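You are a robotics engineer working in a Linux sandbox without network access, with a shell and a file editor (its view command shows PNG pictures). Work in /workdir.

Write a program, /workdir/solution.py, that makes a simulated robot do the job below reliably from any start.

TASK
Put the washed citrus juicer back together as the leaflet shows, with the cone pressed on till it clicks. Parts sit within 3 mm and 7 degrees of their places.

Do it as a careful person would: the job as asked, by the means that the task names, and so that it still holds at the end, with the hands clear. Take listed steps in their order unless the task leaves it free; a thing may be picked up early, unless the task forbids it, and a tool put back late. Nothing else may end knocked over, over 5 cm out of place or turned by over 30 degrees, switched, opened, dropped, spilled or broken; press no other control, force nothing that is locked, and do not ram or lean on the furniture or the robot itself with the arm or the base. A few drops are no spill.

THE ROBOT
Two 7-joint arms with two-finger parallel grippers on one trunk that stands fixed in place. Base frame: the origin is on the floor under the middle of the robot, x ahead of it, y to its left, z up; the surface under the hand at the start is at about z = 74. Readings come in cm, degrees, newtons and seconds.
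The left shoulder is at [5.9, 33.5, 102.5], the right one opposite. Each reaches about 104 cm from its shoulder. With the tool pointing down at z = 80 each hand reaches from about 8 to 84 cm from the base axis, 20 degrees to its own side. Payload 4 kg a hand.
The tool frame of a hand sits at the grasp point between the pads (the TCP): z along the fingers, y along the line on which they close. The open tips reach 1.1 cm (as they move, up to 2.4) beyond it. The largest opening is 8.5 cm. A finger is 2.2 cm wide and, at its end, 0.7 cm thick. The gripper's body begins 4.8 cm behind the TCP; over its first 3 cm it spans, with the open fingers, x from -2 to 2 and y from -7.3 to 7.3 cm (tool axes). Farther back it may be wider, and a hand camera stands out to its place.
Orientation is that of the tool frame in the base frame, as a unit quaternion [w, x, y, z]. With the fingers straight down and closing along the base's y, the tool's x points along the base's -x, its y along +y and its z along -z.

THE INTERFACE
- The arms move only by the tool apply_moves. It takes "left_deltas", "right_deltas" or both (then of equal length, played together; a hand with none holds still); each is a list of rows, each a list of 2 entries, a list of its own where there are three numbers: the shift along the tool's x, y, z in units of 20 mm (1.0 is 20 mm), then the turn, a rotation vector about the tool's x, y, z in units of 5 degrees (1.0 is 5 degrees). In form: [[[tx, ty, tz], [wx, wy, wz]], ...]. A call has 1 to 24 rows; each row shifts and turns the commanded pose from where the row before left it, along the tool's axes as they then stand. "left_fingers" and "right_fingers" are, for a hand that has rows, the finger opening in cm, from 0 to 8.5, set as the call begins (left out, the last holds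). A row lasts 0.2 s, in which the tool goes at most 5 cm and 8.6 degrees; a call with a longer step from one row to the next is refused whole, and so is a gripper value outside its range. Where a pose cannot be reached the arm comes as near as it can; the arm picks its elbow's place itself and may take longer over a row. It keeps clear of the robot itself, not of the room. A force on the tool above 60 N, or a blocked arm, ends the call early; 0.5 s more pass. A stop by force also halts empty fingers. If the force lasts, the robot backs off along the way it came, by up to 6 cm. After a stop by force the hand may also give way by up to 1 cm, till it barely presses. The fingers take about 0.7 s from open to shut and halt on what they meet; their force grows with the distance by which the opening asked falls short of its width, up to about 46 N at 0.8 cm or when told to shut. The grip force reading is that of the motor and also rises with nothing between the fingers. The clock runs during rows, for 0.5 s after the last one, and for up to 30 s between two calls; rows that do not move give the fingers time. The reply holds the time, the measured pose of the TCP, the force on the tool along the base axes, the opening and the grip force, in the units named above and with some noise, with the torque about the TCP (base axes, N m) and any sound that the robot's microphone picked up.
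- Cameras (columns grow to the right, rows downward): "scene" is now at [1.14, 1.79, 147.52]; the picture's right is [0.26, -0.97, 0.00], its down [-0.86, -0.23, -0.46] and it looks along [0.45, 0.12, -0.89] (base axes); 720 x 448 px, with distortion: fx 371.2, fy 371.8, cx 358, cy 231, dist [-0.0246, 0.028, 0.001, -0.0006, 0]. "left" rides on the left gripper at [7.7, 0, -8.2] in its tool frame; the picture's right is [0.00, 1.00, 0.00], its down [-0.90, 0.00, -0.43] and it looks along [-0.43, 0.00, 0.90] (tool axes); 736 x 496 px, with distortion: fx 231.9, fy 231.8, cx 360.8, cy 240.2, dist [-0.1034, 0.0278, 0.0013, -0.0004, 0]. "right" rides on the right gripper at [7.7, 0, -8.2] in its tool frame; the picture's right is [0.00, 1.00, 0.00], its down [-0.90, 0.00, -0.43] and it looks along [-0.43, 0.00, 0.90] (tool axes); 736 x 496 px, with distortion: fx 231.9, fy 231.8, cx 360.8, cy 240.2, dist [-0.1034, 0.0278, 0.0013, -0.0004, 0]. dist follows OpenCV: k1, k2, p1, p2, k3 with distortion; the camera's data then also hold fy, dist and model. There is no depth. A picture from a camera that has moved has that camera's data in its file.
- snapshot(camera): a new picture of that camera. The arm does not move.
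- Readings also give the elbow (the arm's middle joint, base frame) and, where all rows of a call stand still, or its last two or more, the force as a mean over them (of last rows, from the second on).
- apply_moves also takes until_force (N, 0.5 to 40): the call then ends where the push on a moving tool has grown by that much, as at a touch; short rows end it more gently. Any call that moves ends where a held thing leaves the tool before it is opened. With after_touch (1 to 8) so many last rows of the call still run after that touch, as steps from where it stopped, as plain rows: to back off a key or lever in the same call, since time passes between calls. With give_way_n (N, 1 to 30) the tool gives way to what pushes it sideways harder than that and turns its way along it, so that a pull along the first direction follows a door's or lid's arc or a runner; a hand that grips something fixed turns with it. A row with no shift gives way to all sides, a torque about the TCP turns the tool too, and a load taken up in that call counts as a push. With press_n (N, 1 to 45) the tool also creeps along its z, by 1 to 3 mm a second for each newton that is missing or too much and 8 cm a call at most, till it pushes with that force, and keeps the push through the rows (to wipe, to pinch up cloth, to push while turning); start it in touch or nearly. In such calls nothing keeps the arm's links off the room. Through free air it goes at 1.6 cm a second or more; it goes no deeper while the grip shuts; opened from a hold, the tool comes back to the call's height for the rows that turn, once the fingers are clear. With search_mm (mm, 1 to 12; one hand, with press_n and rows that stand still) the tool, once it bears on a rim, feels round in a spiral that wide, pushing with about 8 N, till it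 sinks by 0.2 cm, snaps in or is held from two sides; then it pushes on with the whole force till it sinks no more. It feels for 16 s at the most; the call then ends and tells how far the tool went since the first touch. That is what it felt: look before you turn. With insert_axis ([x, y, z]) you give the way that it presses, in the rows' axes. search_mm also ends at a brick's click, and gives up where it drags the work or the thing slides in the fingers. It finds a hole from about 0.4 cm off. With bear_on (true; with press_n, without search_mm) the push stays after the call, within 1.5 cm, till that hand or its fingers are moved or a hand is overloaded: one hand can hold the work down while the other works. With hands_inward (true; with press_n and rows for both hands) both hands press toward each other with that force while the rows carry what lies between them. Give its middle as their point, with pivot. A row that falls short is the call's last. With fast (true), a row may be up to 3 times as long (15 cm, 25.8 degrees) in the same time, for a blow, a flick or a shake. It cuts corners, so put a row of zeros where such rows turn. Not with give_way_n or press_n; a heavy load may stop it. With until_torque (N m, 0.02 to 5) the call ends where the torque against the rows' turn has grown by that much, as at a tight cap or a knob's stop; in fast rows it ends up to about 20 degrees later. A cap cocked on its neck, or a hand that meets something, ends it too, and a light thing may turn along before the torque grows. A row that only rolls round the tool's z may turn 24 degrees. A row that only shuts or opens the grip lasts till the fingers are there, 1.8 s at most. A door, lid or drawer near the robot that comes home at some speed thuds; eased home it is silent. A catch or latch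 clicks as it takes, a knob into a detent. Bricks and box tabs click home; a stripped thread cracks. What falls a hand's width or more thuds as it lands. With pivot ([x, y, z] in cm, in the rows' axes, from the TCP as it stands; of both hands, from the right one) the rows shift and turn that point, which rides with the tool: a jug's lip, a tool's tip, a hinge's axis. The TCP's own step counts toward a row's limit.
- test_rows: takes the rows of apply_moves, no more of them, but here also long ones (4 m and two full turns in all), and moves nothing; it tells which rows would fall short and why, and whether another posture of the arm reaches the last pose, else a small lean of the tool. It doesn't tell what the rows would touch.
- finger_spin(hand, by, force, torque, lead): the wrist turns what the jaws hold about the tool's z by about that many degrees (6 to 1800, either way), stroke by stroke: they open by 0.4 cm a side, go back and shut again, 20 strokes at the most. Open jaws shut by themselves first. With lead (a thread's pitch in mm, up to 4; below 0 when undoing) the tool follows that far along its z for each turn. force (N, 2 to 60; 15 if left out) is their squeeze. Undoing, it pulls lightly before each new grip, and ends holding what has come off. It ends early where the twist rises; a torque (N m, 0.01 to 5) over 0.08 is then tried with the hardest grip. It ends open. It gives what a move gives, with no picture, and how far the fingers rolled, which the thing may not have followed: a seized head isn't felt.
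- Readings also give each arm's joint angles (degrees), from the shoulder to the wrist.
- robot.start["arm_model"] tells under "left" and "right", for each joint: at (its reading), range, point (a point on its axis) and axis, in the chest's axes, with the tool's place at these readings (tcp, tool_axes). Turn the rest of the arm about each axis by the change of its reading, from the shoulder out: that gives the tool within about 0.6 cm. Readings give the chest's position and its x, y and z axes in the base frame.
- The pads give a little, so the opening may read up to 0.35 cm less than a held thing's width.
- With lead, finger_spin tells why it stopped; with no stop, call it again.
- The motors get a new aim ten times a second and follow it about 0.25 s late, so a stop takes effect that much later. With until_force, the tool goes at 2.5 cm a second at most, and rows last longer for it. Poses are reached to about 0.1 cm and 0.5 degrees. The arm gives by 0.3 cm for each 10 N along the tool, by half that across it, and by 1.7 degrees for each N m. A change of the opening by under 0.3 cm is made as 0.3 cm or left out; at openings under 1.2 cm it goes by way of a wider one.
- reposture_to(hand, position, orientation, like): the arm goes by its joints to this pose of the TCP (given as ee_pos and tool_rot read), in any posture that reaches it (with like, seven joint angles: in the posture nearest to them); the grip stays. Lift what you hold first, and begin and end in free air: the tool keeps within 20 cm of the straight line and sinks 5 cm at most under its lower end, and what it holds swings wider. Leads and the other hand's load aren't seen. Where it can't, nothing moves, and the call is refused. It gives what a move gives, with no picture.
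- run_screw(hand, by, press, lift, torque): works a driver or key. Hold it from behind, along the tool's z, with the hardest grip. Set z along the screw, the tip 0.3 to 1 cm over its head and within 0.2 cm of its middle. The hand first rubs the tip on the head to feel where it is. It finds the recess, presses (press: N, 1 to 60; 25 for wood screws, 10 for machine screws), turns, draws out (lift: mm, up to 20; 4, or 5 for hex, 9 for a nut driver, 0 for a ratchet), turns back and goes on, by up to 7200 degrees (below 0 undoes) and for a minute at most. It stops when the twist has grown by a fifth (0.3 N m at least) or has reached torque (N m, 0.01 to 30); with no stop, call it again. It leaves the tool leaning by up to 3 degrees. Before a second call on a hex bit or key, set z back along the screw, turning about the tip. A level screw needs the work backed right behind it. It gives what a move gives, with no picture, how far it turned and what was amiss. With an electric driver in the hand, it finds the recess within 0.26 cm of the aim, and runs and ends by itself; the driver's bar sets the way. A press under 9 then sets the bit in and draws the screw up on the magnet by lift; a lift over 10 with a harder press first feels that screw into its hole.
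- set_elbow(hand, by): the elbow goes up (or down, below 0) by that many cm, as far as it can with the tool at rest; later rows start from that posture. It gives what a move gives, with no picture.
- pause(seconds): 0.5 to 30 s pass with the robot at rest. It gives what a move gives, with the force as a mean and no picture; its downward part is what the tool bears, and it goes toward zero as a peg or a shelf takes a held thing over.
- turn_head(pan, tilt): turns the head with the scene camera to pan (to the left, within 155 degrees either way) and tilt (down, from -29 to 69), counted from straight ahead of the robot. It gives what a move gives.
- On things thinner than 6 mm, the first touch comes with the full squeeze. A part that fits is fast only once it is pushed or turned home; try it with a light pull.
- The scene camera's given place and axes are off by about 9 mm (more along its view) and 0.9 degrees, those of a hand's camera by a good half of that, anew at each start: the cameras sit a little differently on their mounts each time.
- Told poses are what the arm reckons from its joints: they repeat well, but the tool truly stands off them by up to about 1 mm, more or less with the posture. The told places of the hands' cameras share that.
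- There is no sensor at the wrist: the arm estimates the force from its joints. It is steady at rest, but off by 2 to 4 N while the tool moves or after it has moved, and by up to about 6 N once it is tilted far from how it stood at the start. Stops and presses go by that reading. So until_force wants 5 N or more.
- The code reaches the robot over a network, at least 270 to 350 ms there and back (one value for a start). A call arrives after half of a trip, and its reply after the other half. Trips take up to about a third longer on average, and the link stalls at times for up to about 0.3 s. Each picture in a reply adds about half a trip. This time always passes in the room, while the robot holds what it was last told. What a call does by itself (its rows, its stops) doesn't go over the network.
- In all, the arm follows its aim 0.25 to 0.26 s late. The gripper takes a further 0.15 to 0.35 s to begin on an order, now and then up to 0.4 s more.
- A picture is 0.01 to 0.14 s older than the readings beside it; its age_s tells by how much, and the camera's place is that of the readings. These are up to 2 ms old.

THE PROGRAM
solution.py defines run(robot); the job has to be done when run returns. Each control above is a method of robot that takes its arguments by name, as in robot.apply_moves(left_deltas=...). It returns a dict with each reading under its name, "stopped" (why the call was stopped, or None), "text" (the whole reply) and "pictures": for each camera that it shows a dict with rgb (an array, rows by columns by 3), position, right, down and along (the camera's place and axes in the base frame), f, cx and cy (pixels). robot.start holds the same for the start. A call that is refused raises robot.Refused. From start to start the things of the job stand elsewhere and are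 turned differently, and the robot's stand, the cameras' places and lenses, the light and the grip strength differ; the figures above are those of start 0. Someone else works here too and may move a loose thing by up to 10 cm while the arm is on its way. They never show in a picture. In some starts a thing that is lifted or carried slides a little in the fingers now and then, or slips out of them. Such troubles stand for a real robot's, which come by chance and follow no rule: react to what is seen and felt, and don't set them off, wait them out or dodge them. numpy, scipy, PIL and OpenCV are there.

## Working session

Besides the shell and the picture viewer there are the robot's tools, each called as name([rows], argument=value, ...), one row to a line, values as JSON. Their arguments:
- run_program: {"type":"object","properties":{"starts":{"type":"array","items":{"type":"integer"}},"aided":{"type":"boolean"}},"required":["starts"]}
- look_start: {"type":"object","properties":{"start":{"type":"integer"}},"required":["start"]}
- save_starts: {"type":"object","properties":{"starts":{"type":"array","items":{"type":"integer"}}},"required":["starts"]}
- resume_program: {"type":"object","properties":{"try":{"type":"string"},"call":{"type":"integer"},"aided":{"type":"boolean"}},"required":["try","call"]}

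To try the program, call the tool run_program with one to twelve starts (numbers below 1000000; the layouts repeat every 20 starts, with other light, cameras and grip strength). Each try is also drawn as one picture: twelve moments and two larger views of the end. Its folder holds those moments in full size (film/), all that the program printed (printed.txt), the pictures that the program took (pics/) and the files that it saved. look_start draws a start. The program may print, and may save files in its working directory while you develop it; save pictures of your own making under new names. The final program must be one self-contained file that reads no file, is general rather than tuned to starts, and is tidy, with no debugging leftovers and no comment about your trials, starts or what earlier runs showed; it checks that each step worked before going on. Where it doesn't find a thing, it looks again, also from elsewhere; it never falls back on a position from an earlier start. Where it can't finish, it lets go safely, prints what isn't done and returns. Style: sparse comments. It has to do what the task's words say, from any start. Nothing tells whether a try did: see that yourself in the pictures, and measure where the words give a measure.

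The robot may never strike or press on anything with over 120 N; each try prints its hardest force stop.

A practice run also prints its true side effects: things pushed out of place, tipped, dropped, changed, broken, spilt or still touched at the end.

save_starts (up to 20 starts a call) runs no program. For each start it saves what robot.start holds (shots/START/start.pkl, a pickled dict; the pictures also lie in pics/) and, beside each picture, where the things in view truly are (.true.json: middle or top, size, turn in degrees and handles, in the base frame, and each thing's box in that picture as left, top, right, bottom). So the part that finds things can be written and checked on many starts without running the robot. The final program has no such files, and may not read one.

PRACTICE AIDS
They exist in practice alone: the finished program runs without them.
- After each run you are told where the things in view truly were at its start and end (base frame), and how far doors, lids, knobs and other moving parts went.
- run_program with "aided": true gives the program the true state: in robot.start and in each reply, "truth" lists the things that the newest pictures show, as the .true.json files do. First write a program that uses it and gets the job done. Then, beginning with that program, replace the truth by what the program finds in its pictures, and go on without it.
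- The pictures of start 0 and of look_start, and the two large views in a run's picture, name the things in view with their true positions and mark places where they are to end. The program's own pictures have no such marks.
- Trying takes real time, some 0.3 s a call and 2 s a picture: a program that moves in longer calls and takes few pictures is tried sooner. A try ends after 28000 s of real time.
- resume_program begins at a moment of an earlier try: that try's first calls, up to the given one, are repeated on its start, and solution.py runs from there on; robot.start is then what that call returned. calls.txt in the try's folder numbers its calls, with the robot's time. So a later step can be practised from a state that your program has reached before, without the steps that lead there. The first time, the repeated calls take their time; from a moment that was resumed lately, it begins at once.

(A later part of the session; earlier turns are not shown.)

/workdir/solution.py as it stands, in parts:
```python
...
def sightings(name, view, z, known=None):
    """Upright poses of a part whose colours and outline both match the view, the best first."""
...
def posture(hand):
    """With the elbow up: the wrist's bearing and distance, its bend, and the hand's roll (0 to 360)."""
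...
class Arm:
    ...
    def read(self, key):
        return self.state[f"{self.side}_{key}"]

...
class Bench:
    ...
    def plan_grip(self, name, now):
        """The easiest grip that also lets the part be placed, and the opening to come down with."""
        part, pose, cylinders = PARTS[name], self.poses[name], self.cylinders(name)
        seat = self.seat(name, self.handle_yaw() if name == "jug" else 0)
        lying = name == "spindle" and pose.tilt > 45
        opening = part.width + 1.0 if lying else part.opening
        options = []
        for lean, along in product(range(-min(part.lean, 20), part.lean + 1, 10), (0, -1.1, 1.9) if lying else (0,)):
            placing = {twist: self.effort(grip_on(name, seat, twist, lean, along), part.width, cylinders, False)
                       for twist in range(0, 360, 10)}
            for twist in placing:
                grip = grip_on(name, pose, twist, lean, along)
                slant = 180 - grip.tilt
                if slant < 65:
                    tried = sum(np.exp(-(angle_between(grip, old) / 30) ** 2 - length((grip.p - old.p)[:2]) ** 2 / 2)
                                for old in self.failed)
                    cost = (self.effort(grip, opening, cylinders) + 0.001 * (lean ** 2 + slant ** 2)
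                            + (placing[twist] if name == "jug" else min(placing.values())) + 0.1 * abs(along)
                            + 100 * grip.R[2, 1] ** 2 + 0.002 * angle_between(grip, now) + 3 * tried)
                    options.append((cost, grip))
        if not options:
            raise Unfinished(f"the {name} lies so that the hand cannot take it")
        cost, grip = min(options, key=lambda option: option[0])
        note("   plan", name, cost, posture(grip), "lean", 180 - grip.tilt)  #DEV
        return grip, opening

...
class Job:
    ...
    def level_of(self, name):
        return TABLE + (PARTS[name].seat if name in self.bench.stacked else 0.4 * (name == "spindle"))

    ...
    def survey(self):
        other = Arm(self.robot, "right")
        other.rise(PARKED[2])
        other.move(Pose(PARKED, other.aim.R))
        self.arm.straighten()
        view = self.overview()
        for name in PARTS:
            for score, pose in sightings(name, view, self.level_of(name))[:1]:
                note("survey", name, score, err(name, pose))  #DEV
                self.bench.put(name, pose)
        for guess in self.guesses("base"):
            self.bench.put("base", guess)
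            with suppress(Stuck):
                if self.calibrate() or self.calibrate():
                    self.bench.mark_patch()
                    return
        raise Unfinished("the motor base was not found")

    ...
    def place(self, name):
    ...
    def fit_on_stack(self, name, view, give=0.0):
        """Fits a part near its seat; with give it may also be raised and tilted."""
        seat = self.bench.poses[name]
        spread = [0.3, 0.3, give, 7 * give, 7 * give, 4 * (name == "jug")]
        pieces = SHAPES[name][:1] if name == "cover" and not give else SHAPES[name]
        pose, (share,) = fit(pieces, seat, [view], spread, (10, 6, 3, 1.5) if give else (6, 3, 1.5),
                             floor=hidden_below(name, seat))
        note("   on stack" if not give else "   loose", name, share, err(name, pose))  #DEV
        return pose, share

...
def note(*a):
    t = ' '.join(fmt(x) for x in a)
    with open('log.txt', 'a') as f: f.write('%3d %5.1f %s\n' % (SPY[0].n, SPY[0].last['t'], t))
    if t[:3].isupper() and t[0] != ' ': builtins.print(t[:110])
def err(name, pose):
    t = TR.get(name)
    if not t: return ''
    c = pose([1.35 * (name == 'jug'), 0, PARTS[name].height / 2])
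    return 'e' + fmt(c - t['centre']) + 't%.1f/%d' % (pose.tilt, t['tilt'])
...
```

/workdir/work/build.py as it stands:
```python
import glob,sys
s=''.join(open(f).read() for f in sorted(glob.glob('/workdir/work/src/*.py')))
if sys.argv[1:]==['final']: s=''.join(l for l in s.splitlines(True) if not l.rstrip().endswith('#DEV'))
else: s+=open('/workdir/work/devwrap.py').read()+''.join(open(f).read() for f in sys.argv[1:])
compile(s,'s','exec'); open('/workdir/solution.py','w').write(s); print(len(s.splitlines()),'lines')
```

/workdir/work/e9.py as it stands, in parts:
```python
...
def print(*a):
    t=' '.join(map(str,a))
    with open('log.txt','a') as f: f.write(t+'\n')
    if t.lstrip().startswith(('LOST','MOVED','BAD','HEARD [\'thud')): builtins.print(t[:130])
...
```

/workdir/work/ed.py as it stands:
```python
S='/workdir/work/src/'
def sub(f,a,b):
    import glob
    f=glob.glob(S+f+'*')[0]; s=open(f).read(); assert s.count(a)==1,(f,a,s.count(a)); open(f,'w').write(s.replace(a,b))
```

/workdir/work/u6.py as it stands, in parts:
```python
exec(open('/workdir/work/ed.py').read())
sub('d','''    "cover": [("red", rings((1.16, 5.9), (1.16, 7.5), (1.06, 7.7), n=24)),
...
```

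View /workdir/work/a.png

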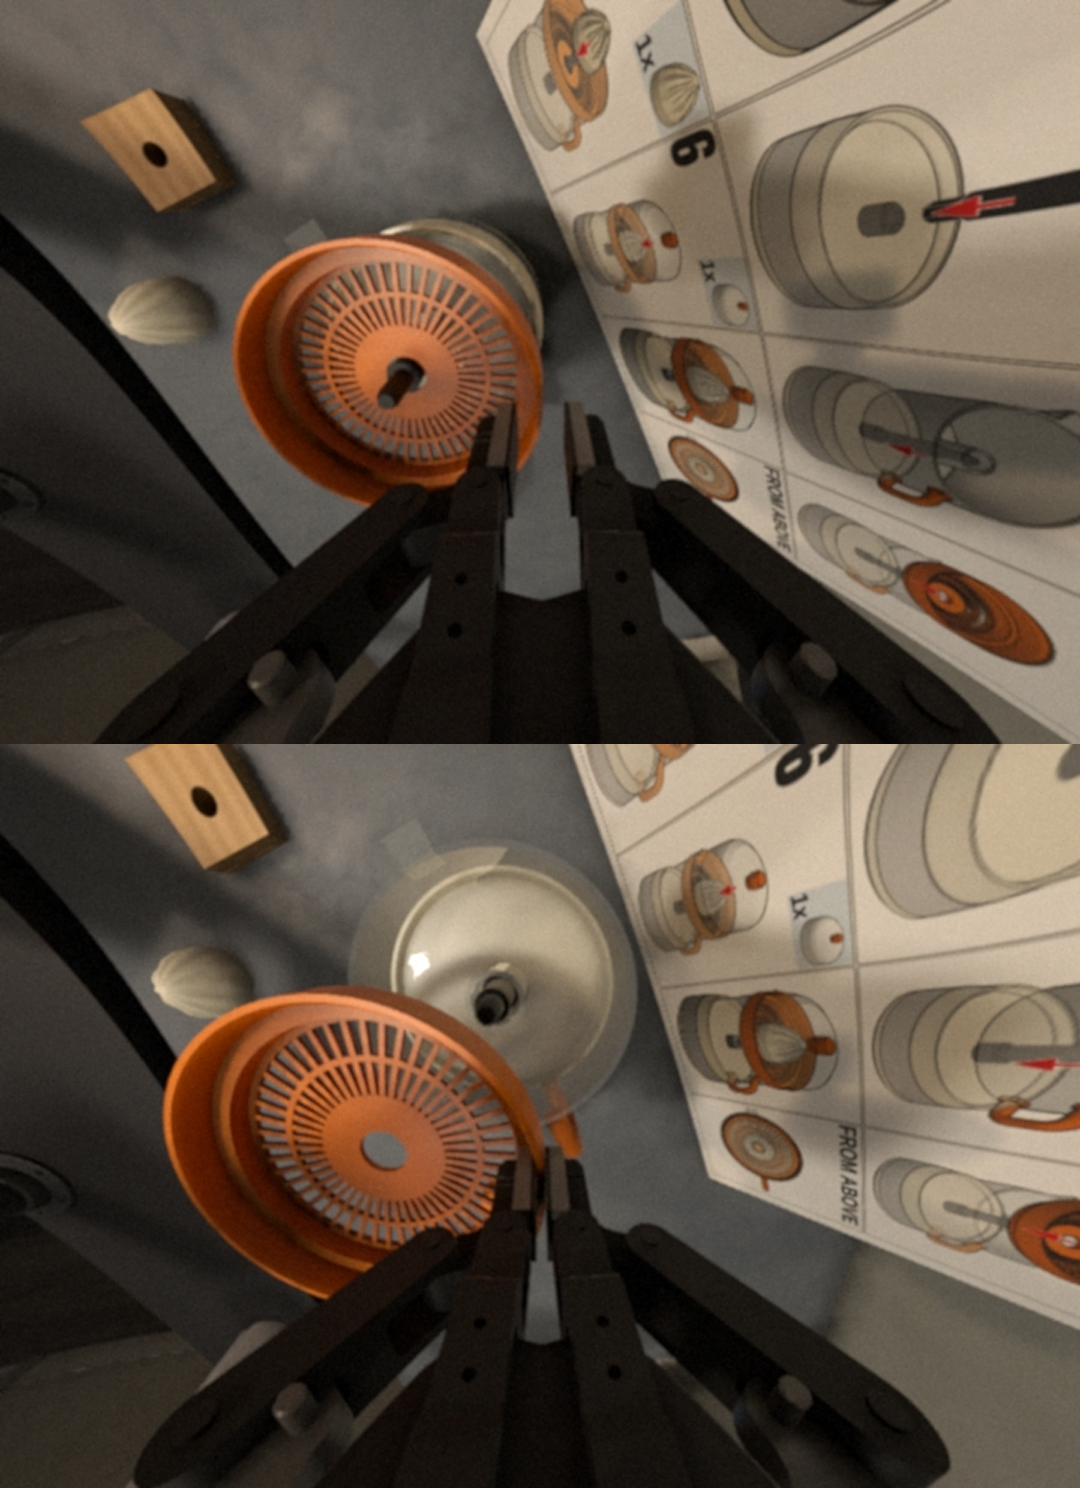

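```bash
cd /workdir; ls runs/002_start0/pics runs/004_start0/pics | head -40
```

```text
runs/002_start0/pics:
000_left.json
000_left.png
000_right.json
000_right.png
000_scene.json
000_scene.png
004_left.json
004_left.png
006_left.json
006_left.png
008_left.json
008_left.png
011_left.json
011_left.png
013_left.json
013_left.png
015_left.json
015_left.png
018_left.json
018_left.png
021_left.json
021_left.png
025_left.json
025_left.png
027_left.json
027_left.png
030_left.json
030_left.png
034_right.json
034_right.png
036_right.json
036_right.png
039_right.json
039_right.png

runs/004_start0/pics:
000_left.json
000_left.png
000_right.json
```

```bash
cd /workdir; cat > work/u7.py <<'EOF'
exec(open('/workdir/work/ed.py').read())
sub('f','''        cost, grip = min(options, key=lambda option: option[0])
        note("   plan", name, cost, posture(grip), "lean", 180 - grip.tilt)  #DEV
''','''        _, grip = min(options, key=lambda option: option[0])
        note("   plan", name, _, posture(grip), "lean", 180 - grip.tilt)  #DEV
''')
sub('h','''            for score, pose in sightings(name, view, self.level_of(name))[:1]:
                note("survey", name, score, err(name, pose))  #DEV
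''','''            for _, pose in sightings(name, view, self.level_of(name))[:1]:
                note("survey", name, _, err(name, pose))  #DEV
''')
sub('h','''        """Fits a part near its seat; with give it may also be raised and tilted."""''',
'''        """Fits a part near its seat; with give it may also be raised and tilted.
        The cover's clear dome blends with the strainer's rim, so its knob alone tells its place."""''')
EOF
python work/u7.py; python work/build.py final; python - <<'EOF'
import ast,re
s=open('/workdir/solution.py').read(); t=ast.parse(s)
print([ (i+1,len(l)) for i,l in enumerate(s.splitlines()) if len(l)>120])
names=[n.id for n in ast.walk(t) if isinstance(n,ast.Name) and isinstance(n.ctx,ast.Load)]+[n.attr for n in ast.walk(t) if isinstance(n,ast.Attribute) and isinstance(n.ctx,ast.Load)]
for n in ast.walk(t):
    if isinstance(n,(ast.Import,ast.ImportFrom)):
        for a in n.names:
            if (a.asname or a.name) not in names: print('unused import',a.name)
    if isinstance(n,(ast.FunctionDef,ast.ClassDef)) and n.name not in names and not n.name.startswith('__'): print('unused def',n.name)
    if isinstance(n,ast.FunctionDef):
        st={x.id for x in ast.walk(n) if isinstance(x,ast.Name) and isinstance(x.ctx,ast.Store)}|{a.arg for a in n.args.args}
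        ld={x.id for x in ast.walk(n) if isinstance(x,ast.Name) and isinstance(x.ctx,ast.Load)}
        if st-ld-{'_','self'}: print('unused var',n.name,st-ld-{'_','self'})
    if isinstance(n,ast.Attribute) and isinstance(n.ctx,ast.Store) and n.attr not in names: print('unused attr',n.attr)
for n in t.body:
    if isinstance(n,ast.Assign):
        for x in ast.walk(n.targets[0]):
            if isinstance(x,ast.Name) and x.id not in names: print('unused const',x.id)
import builtins
defined={n.name for n in ast.walk(t) if isinstance(n,(ast.FunctionDef,ast.ClassDef))}|{x.id for x in ast.walk(t) if isinstance(x,ast.Name) and isinstance(x.ctx,ast.Store)}|{a.arg for a in ast.walk(t) if isinstance(a,ast.arg)}|{(a.asname or a.name) for n in ast.walk(t) if isinstance(n,(ast.Import,ast.ImportFrom)) for a in n.names}|{n.name for n in ast.walk(t) if isinstance(n,ast.ExceptHandler)}
print('undefined',{n.id for n in ast.walk(t) if isinstance(n,ast.Name)}-defined-set(dir(builtins)))
print(re.findall(r'.*(?:DEV|note\(|truth|np\.save|open\().*',s))
EOF
python work/build.py
```

```text
1201 lines
[]
unused def run
unused def dark
unused def either
unused def shade
undefined set()
[]
1270 lines
```

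run_program(starts=[80,81,82,83,84,85,86,87,88,89,90,91], aided=true)

```text
start 80: the program ran to its end; ended at 256 s after 139 calls; force stops 0; side effects: none; picture: runs/031_start80/film.png
truly, at the start (base frame, cm): juicer motor base middle [46.3, 17.5, 77.9], turned -95.0 degrees; drive spindle middle [30.4, 25.8, 78.8], turned -85.0 degrees; juice jug middle [38.9, -18.1, 77.4], turned -88.0 degrees; pulp strainer middle [43.0, 37.1, 75.5], turned 1.0 degrees; dust cover middle [54.5, -0.4, 77.8], turned 89.0 degrees; reamer cone middle [45.4, 51.1, 76.6], turned 75.0 degrees; spindle holder middle [30.4, 25.8, 75.0], turned -85.0 degrees; ice pack middle [39.5, -36.5, 75.1], turned -90.0 degrees; leaflet middle [79.0, 18.2, 87.3], turned -90.0 degrees; short divider middle [52.3, -45.0, 77.4], turned -90.0 degrees; dressing pot middle [40.5, -46.0, 76.0], turned -90.0 degrees; long divider middle [56.4, -45.0, 77.4], turned -90.0 degrees; peg rack middle [54.5, -45.0, 75.5], turned -90.0 degrees
truly, at the end (base frame, cm): juicer motor base middle [46.3, 17.5, 77.9], turned -95.0 degrees; drive spindle middle [46.3, 17.5, 84.6], turned -95.0 degrees; juice jug middle [46.3, 16.2, 83.6], turned -90.0 degrees; pulp strainer middle [46.3, 17.5, 87.5], turned 2.0 degrees; dust cover middle [46.3, 17.5, 91.2], turned 89.0 degrees; reamer cone middle [46.3, 17.5, 89.3], turned 75.0 degrees; dressing pot middle [40.5, -46.0, 76.0], turned -90.0 degrees; spindle holder middle [30.4, 25.8, 75.0], turned -85.0 degrees; short divider middle [52.3, -45.0, 77.4], turned -90.0 degrees; ice pack middle [39.5, -36.5, 75.1], turned -90.0 degrees; long divider middle [56.4, -45.0, 77.4], turned -90.0 degrees; peg rack middle [54.5, -45.0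, 75.5], turned -90.0 degrees; lunch box middle [49.5, -65.5, 77.0], turned -90.0 degrees

start 81: the program ran to its end; ended at 261 s after 142 calls; force stops 0; side effects: none; picture: runs/031_start81/film.png
truly, at the start (base frame, cm): juicer motor base middle [46.7, 21.8, 77.9], turned 7.0 degrees; drive spindle middle [28.4, 36.6, 78.8], turned -87.0 degrees; juice jug middle [30.4, -15.1, 77.4], turned -100.0 degrees; pulp strainer middle [47.2, 42.1, 75.5], turned 51.0 degrees; dust cover middle [47.5, -1.4, 77.8], turned 0.0 degrees; reamer cone middle [31.1, 49.1, 76.6], turned -153.0 degrees; spindle holder middle [28.4, 36.6, 75.0], turned -87.0 degrees; ice pack middle [34.5, -36.5, 75.1], turned -90.0 degrees; leaflet middle [73.0, 12.5, 87.3], turned -87.0 degrees; short divider middle [47.3, -45.0, 77.4], turned -90.0 degrees
truly, at the end (base frame, cm): juicer motor base middle [46.7, 21.8, 77.9], turned 7.0 degrees; drive spindle middle [46.7, 21.8, 84.6], turned -113.0 degrees; juice jug middle [46.7, 20.3, 83.6], turned -90.0 degrees; pulp strainer middle [46.5, 21.7, 87.5], turned 50.0 degrees; dust cover middle [46.5, 21.8, 91.2], turned -2.0 degrees; reamer cone middle [46.7, 21.8, 89.3], turned -153.0 degrees; dressing pot middle [35.5, -46.0, 76.0], turned -90.0 degrees; short divider middle [47.3, -45.0, 77.4], turned -90.0 degrees; long divider middle [51.4, -45.0, 77.4], turned -90.0 degrees; ice pack middle [34.5, -36.5, 75.1], turned -90.0 degrees; spindle holder middle [28.4, 36.6, 75.0], turned -87.0 degrees; peg rack middle [49.5, -45.0, 75.5], turned -90.0 degrees; lunch box middle [44.5, -65.5, 77.0], turned -90.0 degrees

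start 82: the program ran to its end; ended at 307 s after 163 calls; force stops 0; side effects: none; picture: runs/031_start82/film.png
truly, at the start (base frame, cm): juicer motor base middle [51.0, 19.6, 77.9], turned -79.0 degrees; drive spindle middle [26.2, 29.0, 78.8], turned -117.0 degrees; juice jug middle [32.8, -10.7, 77.4], turned 168.0 degrees; pulp strainer middle [57.9, 40.4, 75.5], turned 3.0 degrees; dust cover middle [52.6, -7.0, 77.8], turned -180.0 degrees; reamer cone middle [34.1, 43.1, 76.6], turned -108.0 degrees; leaflet middle [72.6, 8.2, 87.3], turned -90.0 degrees; spindle holder middle [26.2, 29.0, 75.0], turned -117.0 degrees; ice pack middle [34.5, -36.5, 75.1], turned -90.0 degrees
truly, at the end (base frame, cm): juicer motor base middle [51.0, 19.6, 77.9], turned -79.0 degrees; drive spindle middle [51.0, 19.6, 84.6], turned -136.0 degrees; juice jug middle [51.1, 18.3, 83.6], turned -90.0 degrees; pulp strainer middle [51.0, 19.5, 87.5], turned 13.0 degrees; dust cover middle [51.1, 19.5, 91.2], turned -180.0 degrees; reamer cone middle [51.0, 19.6, 89.3], turned -109.0 degrees; dressing pot middle [35.5, -46.0, 76.0], turned -90.0 degrees; short divider middle [47.3, -45.0, 77.4], turned -90.0 degrees; long divider middle [51.4, -45.0, 77.4], turned -90.0 degrees; ice pack middle [34.5, -36.5, 75.1], turned -90.0 degrees; spindle holder middle [26.2, 29.0, 75.0], turned -117.0 degrees; peg rack middle [49.5, -45.0, 75.5], turned -90.0 degrees; lunch box middle [44.5, -65.5, 77.0], turned -90.0 degrees
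HUNT base
SEARCH jug

start 83: the program ran to its end; ended at 293 s after 152 calls; force stops 0; side effects: none; picture: runs/031_start83/film.png
truly, at the start (base frame, cm): juicer motor base middle [55.2, 9.0, 77.9], turned 106.0 degrees; drive spindle middle [37.7, 22.7, 78.8], turned -101.0 degrees; juice jug middle [36.5, 5.9, 77.4], turned 91.0 degrees; pulp strainer middle [56.6, 34.3, 75.5], turned -62.0 degrees; dust cover middle [51.6, -14.8, 77.8], turned 72.0 degrees; reamer cone middle [38.7, 36.5, 76.6], turned 93.0 degrees; spindle holder middle [37.7, 22.7, 75.0], turned -101.0 degrees; leaflet middle [81.1, 4.6, 87.3], turned -95.0 degrees
truly, at the end (base frame, cm): juicer motor base middle [55.3, 9.0, 77.9], turned 106.0 degrees; juice jug middle [55.3, 7.7, 83.6], turned -90.0 degrees; pulp strainer middle [55.3, 9.0, 87.5], turned -52.0 degrees; dust cover middle [55.3, 9.1, 91.2], turned 72.0 degrees; reamer cone middle [55.3, 9.0, 89.3], turned 92.0 degrees; spindle holder middle [37.7, 22.7, 75.0], turned -101.0 degrees; ice pack middle [39.5, -46.5, 75.1], turned -90.0 degrees; dressing pot middle [40.5, -56.0, 76.0], turned -90.0 degrees; short divider middle [52.3, -55.0, 77.4], turned -90.0 degrees; long divider middle [56.4, -55.0, 77.4], turned -90.0 degrees; peg rack middle [54.5, -55.0, 75.5], turned -90.0 degrees
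DROPPED jug [40.09 5.67 95.83] thud

start 84: the program ran to its end; ended at 283 s after 148 calls; force stops 0; side effects: none; picture: runs/031_start84/film.png
truly, at the start (base frame, cm): juicer motor base middle [35.5, 11.0, 77.9], turned -76.0 degrees; drive spindle middle [29.2, 29.4, 78.8], turned -87.0 degrees; juice jug middle [34.0, -9.0, 77.4], turned 90.0 degrees; pulp strainer middle [51.1, 30.9, 75.5], turned -28.0 degrees; dust cover middle [53.7, -13.1, 77.8], turned 95.0 degrees; reamer cone middle [27.9, 46.3, 76.6], turned 39.0 degrees; spindle holder middle [29.2, 29.4, 75.0], turned -87.0 degrees; leaflet middle [73.7, 13.9, 87.3], turned -89.0 degrees; ice pack middle [34.5, -41.5, 75.1], turned -90.0 degrees; short divider middle [47.3, -50.0, 77.4], turned -90.0 degrees; long divider middle [51.4, -50.0, 77.4], turned -90.0 degrees
truly, at the end (base frame, cm): juicer motor base middle [35.5, 11.0, 77.9], turned -76.0 degrees; drive spindle middle [35.5, 10.9, 84.6], turned -136.0 degrees; juice jug middle [35.5, 9.5, 83.6], turned -90.0 degrees; pulp strainer middle [35.4, 11.0, 87.5], turned -27.0 degrees; dust cover middle [35.4, 11.0, 91.2], turned 115.0 degrees; reamer cone middle [35.5, 10.9, 89.3], turned 39.0 degrees; dressing pot middle [35.5, -51.0, 76.0], turned -90.0 degrees; short divider middle [47.3, -50.0, 77.4], turned -90.0 degrees; ice pack middle [34.5, -41.5, 75.1], turned -90.0 degrees; spindle holder middle [29.2, 29.4, 75.0], turned -87.0 degrees; long divider middle [51.4, -50.0, 77.4], turned -90.0 degrees; peg rack middle [49.5, -50.0, 75.5], turned -90.0 degrees; lunch box middle [44.5, -70.5, 77.0], turned -90.0 degrees
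AGAIN cover

start 85: the program ran to its end; ended at 255 s after 144 calls; force stops 0; side effects: none; picture: runs/031_start85/film.png
truly, at the start (base frame, cm): juicer motor base middle [44.6, 8.4, 77.9], turned 151.0 degrees; drive spindle middle [42.0, 23.9, 78.8], turned -126.0 degrees; juice jug middle [36.5, -12.5, 77.4], turned 3.0 degrees; pulp strainer middle [56.5, 30.3, 75.5], turned -103.0 degrees; dust cover middle [58.4, -12.3, 77.8], turned -89.0 degrees; reamer cone middle [29.6, 31.8, 76.6], turned -80.0 degrees; spindle holder middle [42.0, 23.9, 75.0], turned -126.0 degrees; ice pack middle [39.5, -46.5, 75.1], turned -90.0 degrees; leaflet middle [77.5, 13.9, 87.3], turned -90.0 degrees; short divider middle [52.3, -55.0, 77.4], turned -90.0 degrees; long divider middle [56.4, -55.0, 77.4], turned -90.0 degrees; peg rack middle [54.5, -55.0, 75.5], turned -90.0 degrees; dressing pot middle [40.5, -56.0, 76.0], turned -90.0 degrees
truly, at the end (base frame, cm): juicer motor base middle [44.6, 8.4, 77.9], turned 151.0 degrees; juice jug middle [44.6, 7.0, 83.6], turned -90.0 degrees; pulp strainer middle [44.4, 8.4, 87.5], turned -102.0 degrees; dust cover middle [44.4, 8.4, 91.2], turned -89.0 degrees; reamer cone middle [44.6, 8.4, 89.3], turned -81.0 degrees; ice pack middle [39.5, -46.5, 75.1], turned -90.0 degrees; spindle holder middle [42.0, 23.9, 75.0], turned -126.0 degrees; dressing pot middle [40.5, -56.0, 76.0], turned -90.0 degrees; short divider middle [52.3, -55.0, 77.4], turned -90.0 degrees; long divider middle [56.4, -55.0, 77.4], turned -90.0 degrees; peg rack middle [54.5, -55.0, 75.5], turned -90.0 degrees
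AGAIN jug

start 86: the program ran to its end; ended at 209 s after 113 calls; force stops 0; side effects: none; picture: runs/031_start86/film.png
truly, at the start (base frame, cm): juicer motor base middle [49.3, 11.4, 77.9], turned -180.0 degrees; drive spindle middle [28.4, 17.5, 78.8], turned -76.0 degrees; juice jug middle [28.3, -17.7, 77.4], turned -87.0 degrees; pulp strainer middle [44.1, 32.3, 75.5], turned 160.0 degrees; dust cover middle [47.1, -12.6, 77.8], turned 26.0 degrees; reamer cone middle [26.8, 32.7, 76.6], turned 57.0 degrees; leaflet middle [71.6, -2.7, 87.3], turned -89.0 degrees; spindle holder middle [28.4, 17.5, 75.0], turned -76.0 degrees; ice pack middle [34.5, -46.5, 75.1], turned -90.0 degrees; long divider middle [51.4, -55.0, 77.4], turned -90.0 degrees; short divider middle [47.3, -55.0, 77.4], turned -90.0 degrees
truly, at the end (base frame, cm): juicer motor base middle [49.3, 11.4, 77.9], turned -180.0 degrees; drive spindle middle [35.8, 18.2, 74.9], turned 60.0 degrees; juice jug middle [28.3, -17.7, 77.4], turned -87.0 degrees; pulp strainer middle [44.1, 32.3, 75.5], turned 160.0 degrees; dust cover middle [47.1, -12.6, 77.8], turned 26.0 degrees; reamer cone middle [26.8, 32.7, 76.6], turned 57.0 degrees; ice pack middle [34.5, -46.5, 75.1], turned -90.0 degrees; dressing pot middle [35.5, -56.0, 76.0], turned -90.0 degrees; short divider middle [47.3, -55.0, 77.4], turned -90.0 degrees; long divider middle [51.4, -55.0, 77.4], turned -90.0 degrees; spindle holder middle [28.4, 17.5, 75.0], turned -76.0 degrees; peg rack middle [49.5, -55.0, 75.5], turned -90.0 degrees; lunch box middle [44.5, -75.5, 77.0], turned -90.0 degrees
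DROPPED spindle [45.26 13.13 88.58] thud
HUNT spindle
FEEL spindle -1.92 nd): it sank and bears again, or is held from two sides; the comm
MISSED spindle the spindle did not go down to its seat
MISSED spindle the part met nothing to sit on
MISSED spindle the part met nothing to sit on
MISSED spindle the part met nothing to sit on
MISSED spindle the part met nothing to sit on
MISSED spindle the part met nothing to sit on
MISSED spindle the part met nothing to sit on
Stopped: the part met nothing to sit on.
Not in place: spindle, jug, strainer, cone, cover.
The cone is not pressed home.

start 87: the program ran to its end; ended at 266 s after 142 calls; force stops 0; side effects: none; picture: runs/031_start87/film.png
truly, at the start (base frame, cm): juicer motor base middle [47.2, 14.6, 77.9], turned 9.0 degrees; drive spindle middle [27.3, 16.1, 78.8], turned -63.0 degrees; juice jug middle [32.4, -14.2, 77.4], turned 104.0 degrees; pulp strainer middle [43.0, 38.7, 75.5], turned 9.0 degrees; dust cover middle [55.4, -8.0, 77.8], turned -92.0 degrees; reamer cone middle [26.4, 43.2, 76.6], turned 124.0 degrees; leaflet middle [74.6, 21.9, 87.3], turned -89.0 degrees; spindle holder middle [27.3, 16.1, 75.0], turned -63.0 degrees; ice pack middle [34.5, -41.5, 75.1], turned -90.0 degrees
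truly, at the end (base frame, cm): juicer motor base middle [42.6, 7.3, 77.9], turned 12.0 degrees; juice jug middle [42.7, 5.9, 83.6], turned -90.0 degrees; pulp strainer middle [42.5, 7.2, 87.5], turned 10.0 degrees; dust cover middle [42.4, 7.3, 91.2], turned -92.0 degrees; reamer cone middle [42.6, 7.3, 89.3], turned 124.0 degrees; dressing pot middle [35.5, -51.0, 76.0], turned -90.0 degrees; short divider middle [47.3, -50.0, 77.4], turned -90.0 degrees; ice pack middle [34.5, -41.5, 75.1], turned -90.0 degrees; long divider middle [51.4, -50.0, 77.4], turned -90.0 degrees; spindle holder middle [27.4, 16.1, 75.0], turned -63.0 degrees; peg rack middle [49.5, -50.0, 75.5], turned -90.0 degrees; lunch box middle [44.5, -70.5, 77.0], turned -90.0 degrees
MOVED base

start 88: the program ran to its end; ended at 256 s after 140 calls; force stops 0; side effects: none; picture: runs/031_start88/film.png
truly, at the start (base frame, cm): juicer motor base middle [47.7, 17.0, 77.9], turned -90.0 degrees; drive spindle middle [35.7, 28.2, 78.8], turned -95.0 degrees; juice jug middle [34.2, -7.5, 77.4], turned -80.0 degrees; pulp strainer middle [42.6, 43.3, 75.5], turned -36.0 degrees; dust cover middle [54.4, -15.6, 77.8], turned -160.0 degrees; reamer cone middle [28.8, 13.9, 76.6], turned -38.0 degrees; spindle holder middle [35.7, 28.2, 75.0], turned -95.0 degrees; leaflet middle [67.9, 21.1, 87.3], turned -87.0 degrees; ice pack middle [34.5, -36.5, 75.1], turned -90.0 degrees; short divider middle [47.3, -45.0, 77.4], turned -90.0 degrees; long divider middle [51.4, -45.0, 77.4], turned -90.0 degrees; dressing pot middle [35.5, -46.0, 76.0], turned -90.0 degrees; peg rack middle [49.5, -45.0, 75.5], turned -90.0 degrees
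truly, at the end (base frame, cm): juicer motor base middle [47.7, 17.0, 77.9], turned -90.0 degrees; drive spindle middle [47.7, 16.9, 84.6], turned -90.0 degrees; juice jug middle [47.7, 15.6, 83.6], turned -90.0 degrees; pulp strainer middle [47.7, 17.0, 87.5], turned -34.0 degrees; dust cover middle [47.6, 17.0, 91.2], turned -150.0 degrees; reamer cone middle [47.7, 16.9, 89.3], turned -38.0 degrees; dressing pot middle [35.5, -46.0, 76.0], turned -90.0 degrees; short divider middle [47.3, -45.0, 77.4], turned -90.0 degrees; spindle holder middle [35.7, 28.2, 75.0], turned -95.0 degrees; long divider middle [51.4, -45.0, 77.4], turned -90.0 degrees; ice pack middle [34.5, -36.5, 75.1], turned -90.0 degrees; peg rack middle [49.5, -45.0, 75.5], turned -90.0 degrees; lunch box middle [44.5, -65.5, 77.0], turned -90.0 degrees; leaflet middle [67.9, 21.1, 87.3], turned -87.0 degrees

start 89: the program ran to its end; ended at 285 s after 151 calls; force stops 0; side effects: none; picture: runs/031_start89/film.png
truly, at the start (base frame, cm): juicer motor base middle [44.9, 12.5, 77.9], turned -89.0 degrees; drive spindle middle [35.0, 25.0, 78.8], turned -81.0 degrees; juice jug middle [30.9, -7.0, 77.4], turned 86.0 degrees; pulp strainer middle [31.9, 40.0, 75.5], turned 84.0 degrees; dust cover middle [47.7, -6.5, 77.8], turned -81.0 degrees; reamer cone middle [27.9, 14.8, 76.6], turned 156.0 degrees; spindle holder middle [35.0, 25.0, 75.0], turned -81.0 degrees; leaflet middle [72.8, 9.1, 87.3], turned -76.0 degrees; ice pack middle [34.5, -41.5, 75.1], turned -90.0 degrees
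truly, at the end (base frame, cm): juicer motor base middle [44.9, 12.5, 77.9], turned -89.0 degrees; drive spindle middle [45.0, 12.5, 84.6], turned -91.0 degrees; juice jug middle [44.9, 11.1, 83.6], turned -90.0 degrees; pulp strainer middle [44.9, 12.5, 87.5], turned 89.0 degrees; dust cover middle [44.8, 12.6, 91.2], turned -79.0 degrees; reamer cone middle [45.0, 12.5, 89.3], turned 156.0 degrees; dressing pot middle [35.5, -51.0, 76.0], turned -90.0 degrees; short divider middle [47.3, -50.0, 77.4], turned -90.0 degrees; spindle holder middle [35.0, 25.0, 75.0], turned -81.0 degrees; ice pack middle [34.5, -41.5, 75.1], turned -90.0 degrees; long divider middle [51.4, -50.0, 77.4], turned -90.0 degrees; peg rack middle [49.5, -50.0, 75.5], turned -90.0 degrees; lunch box middle [44.5, -70.5, 77.0], turned -90.0 degrees
DROPPED strainer [38.33 37.74 88.01]

start 90: the program ran to its end; ended at 277 s after 147 calls; force stops 0; side effects: none; picture: runs/031_start90/film.png
truly, at the start (base frame, cm): juicer motor base middle [52.0, 20.0, 77.9], turned -113.0 degrees; drive spindle middle [37.0, 24.3, 78.8], turned -58.0 degrees; juice jug middle [36.8, -2.6, 77.4], turned -111.0 degrees; pulp strainer middle [54.5, 39.3, 75.5], turned 173.0 degrees; dust cover middle [57.9, -10.1, 77.8], turned -90.0 degrees; reamer cone middle [31.7, 34.8, 76.6], turned 51.0 degrees; spindle holder middle [37.0, 24.3, 75.0], turned -58.0 degrees; ice pack middle [39.5, -41.5, 75.1], turned -90.0 degrees; short divider middle [52.3, -50.0, 77.4], turned -90.0 degrees; long divider middle [56.4, -50.0, 77.4], turned -90.0 degrees; leaflet middle [79.0, 13.3, 87.3], turned -98.0 degrees; peg rack middle [54.5, -50.0, 75.5], turned -90.0 degrees; dressing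 pot middle [40.5, -51.0, 76.0], turned -90.0 degrees
truly, at the end (base frame, cm): juicer motor base middle [52.0, 20.0, 77.9], turned -113.0 degrees; drive spindle middle [52.0, 20.0, 84.6], turned -53.0 degrees; juice jug middle [52.0, 18.7, 83.6], turned -90.0 degrees; pulp strainer middle [52.0, 20.0, 87.5], turned -177.0 degrees; dust cover middle [52.0, 20.1, 91.2], turned -70.0 degrees; reamer cone middle [52.0, 20.0, 89.3], turned 49.0 degrees; dressing pot middle [40.5, -51.0, 76.0], turned -90.0 degrees; spindle holder middle [37.0, 24.3, 75.0], turned -58.0 degrees; ice pack middle [39.5, -41.5, 75.1], turned -90.0 degrees; short divider middle [52.3, -50.0, 77.4], turned -90.0 degrees; long divider middle [56.4, -50.0, 77.4], turned -90.0 degrees; peg rack middle [54.5, -50.0, 75.5], turned -90.0 degrees; lunch box middle [49.5, -70.5, 77.0], turned -90.0 degrees
AGAIN cone

start 91: the program ran to its end; ended at 285 s after 152 calls; force stops 0; side effects: none; picture: runs/031_start91/film.png
truly, at the start (base frame, cm): juicer motor base middle [54.8, 5.8, 77.9], turned -85.0 degrees; drive spindle middle [36.5, 25.4, 78.8], turned -112.0 degrees; juice jug middle [39.4, -15.9, 77.4], turned -128.0 degrees; pulp strainer middle [55.6, 32.4, 75.5], turned -82.0 degrees; dust cover middle [34.6, 9.7, 77.8], turned -180.0 degrees; reamer cone middle [42.0, 38.4, 76.6], turned 70.0 degrees; spindle holder middle [36.5, 25.4, 75.0], turned -112.0 degrees; ice pack middle [39.5, -46.5, 75.1], turned -90.0 degrees; short divider middle [52.3, -55.0, 77.4], turned -90.0 degrees; leaflet middle [80.1, -0.6, 87.3], turned -85.0 degrees; long divider middle [56.4, -55.0, 77.4], turned -90.0 degrees; peg rack middle [54.5, -55.0, 75.5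], turned -90.0 degrees; dressing pot middle [40.5, -56.0, 76.0], turned -90.0 degrees
truly, at the end (base frame, cm): juicer motor base middle [54.8, 5.8, 77.9], turned -85.0 degrees; juice jug middle [54.8, 4.4, 83.6], turned -90.0 degrees; pulp strainer middle [54.7, 5.9, 87.5], turned -83.0 degrees; dust cover middle [54.7, 6.0, 91.2], turned -180.0 degrees; reamer cone middle [54.7, 5.8, 89.3], turned 68.0 degrees; spindle holder middle [36.4, 25.4, 75.0], turned -112.0 degrees; ice pack middle [39.5, -46.5, 75.1], turned -90.0 degrees; dressing pot middle [40.5, -56.0, 76.0], turned -90.0 degrees; short divider middle [52.3, -55.0, 77.4], turned -90.0 degrees; long divider middle [56.4, -55.0, 77.4], turned -90.0 degrees; peg rack middle [54.5, -55.0, 75.5], turned -90.0 degrees
```

```bash
cd /workdir; python work/res.py '031*'; cat runs/031_start86/log.txt | cut -c1-260
```

```text
031_start80 spi 0.00 hex+0 | jug 0.05 | str 0.00 | con 0.00 | cov 0.00 snap
031_start81 spi 0.00 hex+0 | jug 0.15 | str 0.22 | con 0.00 | cov 0.20 snap
031_start82 spi 0.00 hex+3 | jug 0.11 | str 0.10 | con 0.00 | cov 0.14 snap
031_start83 spi 0.00 hex-1 | jug 0.05 | str 0.00 | con 0.00 | cov 0.10 snap
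031_start84 spi 0.10 hex+0 | jug 0.15 | str 0.10 | con 0.10 | cov 0.10 snap
031_start85 spi 0.00 hex+3 | jug 0.05 | str 0.20 | con 0.00 | cov 0.20 snap
031_start86 spi 3.81 dz3.6 t91 hex-30 | jug 34.84 dz-6.2 | str 21.54 dz-12.0 | con 30.98 dz-12.7 | cov 24.10 dz-13.4 NOSNAP
031_start87 spi 0.00 hex+0 | jug 0.11 | str 0.14 | con 0.00 | cov 0.20 snap
031_start88 spi 0.10 hex+0 | jug 0.05 | str 0.00 | con 0.10 | cov 0.10 snap
031_start89 spi 0.10 hex-2 | jug 0.05 | str 0.00 | con 0.10 | cov 0.14 snap
031_start90 spi 0.00 hex+0 | jug 0.05 | str 0.00 | con 0.00 | cov 0.10 snap
031_start91 spi 0.10 hex+4 | jug 0.05 | str 0.14 | con 0.10 | cov 0.22 snap
  1   8.8 survey base 0.86 e[0.54 0.10 0.00]t0.0/0
  1   8.8 survey spindle 0.61 e[0.23 -0.31 0.00]t0.0/0
  1   8.8 survey jug 0.90 e[0.99 -0.37 0.00]t0.0/0
  1   8.8 survey strainer 1.01 e[0.17 -0.02 0.00]t0.0/0
  1   8.8 survey cone 0.93 e[0.24 -0.09 0.00]t0.0/0
  1   8.8 survey cover 0.75 e[1.90 -0.20 0.05]t0.0/0
  2  13.3    spot base 0.99 e[-0.21 -0.81 0.00]t0.0/0
  3  17.4    spot base 0.38 e[0.76 -0.21 0.00]t0.0/0
  4  21.5    spot base 1.03 e[0.17 0.87 0.00]t0.0/0
  5  25.4    spot base 1.01 e[-0.80 0.36 0.00]t0.0/0
  5  25.4 calibrated [0.51 0.41 0.19 0.19 0.54 0.29] [1.00 0.98 0.97 0.97] e[-0.04 0.02 0.00]t0.0/0
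  5  25.4    spot strainer 1.03 e[-0.07 -0.04 0.00]t0.0/0
  5  25.4    spot cover 0.52 e[0.15 0.08 0.05]t0.0/0
  5  25.4    spot spindle 0.77 e[0.31 -0.29 0.00]t0.0/0
  5  25.4    spot strainer 0.95 e[-0.07 -0.05 0.00]t0.0/0
  5  25.4    spot spindle 0.75 e[0.46 -0.17 0.00]t0.0/0
  5  25.4    spot strainer 0.95 e[-0.11 -0.02 0.00]t0.0/0
  5  25.4    spot cover 0.33 e[-0.66 -1.12 0.05]t0.0/0
  5  25.4    spot spindle 0.86 e[0.50 -0.12 0.00]t0.0/0
  5  25.4    spot cover 0.35 e[0.12 0.17 0.05]t0.0/0
  5  25.4    plan spindle 0.86 [-34.21 34.42 44.18 183.49] lean 10.00
  6  33.4    spot spindle 1.02 e[0.05 0.00 0.00]t0.0/0
  6  33.4    spot strainer 1.02 e[-0.02 0.12 0.00]t0.0/0
  6  33.4    spot cone 0.93 e[-0.06 0.09 0.00]t0.0/0
  6  33.4    plan spindle 0.85 [-33.84 38.99 54.56 182.78] lean 20.00
  7  40.8    track spindle 0.77 e[0.19 -0.13 0.04]t0.3/0
  8  45.9    track spindle 0.86 e[0.17 -0.14 0.03]t0.3/0
  8  48.0    shut spindle 1.67
  8  52.1    heard thud
  8  52.1 DROPPED spindle [45.26 13.13 88.58] thud
  8  54.9    plan spindle 0.05 [-27.23 46.50 51.70 177.23] lean 0.00
  9  58.5    track spindle 0.29 e[4.56 -1.80 7.80]t0.1/0
  9  58.5 HUNT spindle
 13  74.0    found spindle 0.92e[-0.01 0.01 0.04]t0.3/0 0.32e[-18.24 -7.79 -0.58]t93.6/0 0.30e[-17.71 -8.16 0.06]t88.6/0
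 13  74.0    plan spindle 0.25 [-29.00 40.18 37.90 189.46] lean 0.26
 14  83.4    spot spindle 0.21 e[0.61 -0.21 0.40]t0.0/0
 14  83.4    spot strainer 1.00 e[-0.07 0.02 0.00]t0.0/0
 14  83.4    spot cover 0.63 e[0.12 0.21 0.05]t0.0/0
 14  83.4    plan spindle 2.13 [-28.88 40.76 38.51 188.88] lean 0.00
 15  90.8    track spindle 0.87 e[0.19 -0.10 0.38]t0.2/0
 16  95.7    track spindle 0.70 e[0.13 -0.06 0.20]t0.5/0
 16  97.8    shut spindle 1.67
 17 101.5    held spindle 0.13 e[0.24 -0.11 3.32]t0.2/1 0.55 e[0.17 -0.11 1.15]t4.7/1 prior e[0.17 -0.09 3.30]t0.1/1
 17 101.5    stack base 0.99 e[-0.01 0.04 -0.01]t0.0/0 shift [0.03 0.01 -0.01]
 17 106.5    sink True 2.66 [0.13 -0.05] [0.00 -1.40 0.30]
 17 109.3    twist -24.00 2.60 135.91 None
 17 112.0    twist -24.00 2.55 125.95 stopped in row 6 (left hand): the torque
 17 113.6    twist -24.00 2.51 119.53 stopped in row 4 (left hand): the torque
 17 115.7    twist -24.00 2.40 108.07 stopped in row 6 (left hand): the torque
 17 117.0    twist -24.00 1.87 104.72 stopped in row 3 (left hand): the torque
 17 118.5    twist 5.00 0.40 109.47 None
 17 119.9    twist 3.00 0.06 112.59 None
 17 121.3    twist -3.00 -1.24 109.88 None
 18 122.3    held spindle 0.15 e[0.43 -1.34 0.30]t0.8/60 0.22 e[0.42 -1.38 -0.48]t0.9/60 prior e[0.45 -1.39 0.26]t0.8/60
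 18 127.6 FEEL spindle -1.92 nd): it sank and bears again, or is held from two sides; the comm
 18 129.9    twist 24.00 -2.14 120.25 stopped in row 6 (left hand): the torque
 18 131.3    twist -5.00 -2.64 115.26 None
 19 132.3    held spindle 0.22 e[0.62 -1.40 -0.56]t0.6/90 0.41 e[0.65 -1.56 0.09]t1.9/90 prior e[0.67 -1.51 -0.64]t0.7/90
 19 132.3 MISSED spindle the spindle did not go down to its seat
 20 136.0    held spindle 0.43 e[0.84 -1.51 -0.23]t1.0/91 0.49 e[0.82 -1.46 -0.27]t1.2/91 prior e[0.85 -1.50 -0.01]t0.2/91
 20 136.0    stack base 0.96 e[-0.03 0.03 -0.01]t0.0/0 shift [-0.02 -0.00 -0.01]
 20 143.5    sink False -0.89 [0.03 -0.05] [0.30 -0.80 -0.40]
 20 143.5 MISSED spindle the part met nothing to sit on
 21 146.3    held spindle 0.46 e[0.79 -1.53 -0.19]t0.4/91 0.48 e[0.74 -1.40 -0.31]t0.8/91 prior e[0.79 -1.55 -0.18]t0.2/91
 21 146.3    stack base 0.95 e[-0.03 0.05 0.00]t0.0/0 shift [-0.00 0.02 0.00]
 21 153.8    sink False -0.88 [-0.12 -0.01] [-0.60 -0.60 -0.40]
 21 153.8 MISSED spindle the part met nothing to sit on
 22 156.6    held spindle 0.47 e[0.80 -1.48 -0.18]t0.2/91 0.48 e[0.85 -1.59 -0.07]t0.8/91 prior e[0.81 -1.49 -0.18]t0.1/91
 22 156.6    stack base 0.98 e[-0.03 0.02 -0.02]t0.0/0 shift [-0.00 -0.03 -0.02]
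 22 164.1    sink False -0.91 [-0.03 -0.05] [0.60 -1.50 -1.20]
 22 164.1 MISSED spindle the part met nothing to sit on
 23 166.9    held spindle 0.53 e[0.82 -1.42 -0.20]t0.4/91 0.53 e[0.75 -1.28 -0.35]t1.5/91 prior e[0.82 -1.43 -0.19]t0.2/91
 23 166.9    stack base 0.98 e[-0.02 0.05 -0.03]t0.0/0 shift [0.02 0.03 -0.03]
 23 174.4    sink False -0.91 [0.09 -0.00] [-0.20 -0.70 0.40]
 23 174.4 MISSED spindle the part met nothing to sit on
 24 177.2    held spindle 0.46 e[0.73 -1.51 -0.23]t0.0/91 0.44 e[0.69 -1.38 -0.36]t1.1/91 prior e[0.72 -1.51 -0.22]t0.1/91
 24 177.2    stack base 0.99 e[-0.04 0.05 0.00]t0.0/0 shift [-0.02 0.00 0.00]
 24 184.8    sink False -0.91 [-0.04 -0.00] [-0.20 -0.70 0.20]
 24 184.8 MISSED spindle the part met nothing to sit on
 25 187.6    held spindle 0.47 e[0.76 -1.52 -0.23]t0.1/91 0.44 e[0.78 -1.60 -0.15]t0.5/91 prior e[0.76 -1.51 -0.24]t0.0/91
 25 187.6    stack base 0.98 e[-0.02 0.03 -0.01]t0.0/0 shift [0.02 -0.02 -0.01]
 25 195.1    sink False -0.91 [0.06 0.00] [-0.30 -0.30 0.80]
 25 195.1 MISSED spindle the part met nothing to sit on
 25 208.9 end cpu 13.65 calls 113.00
```

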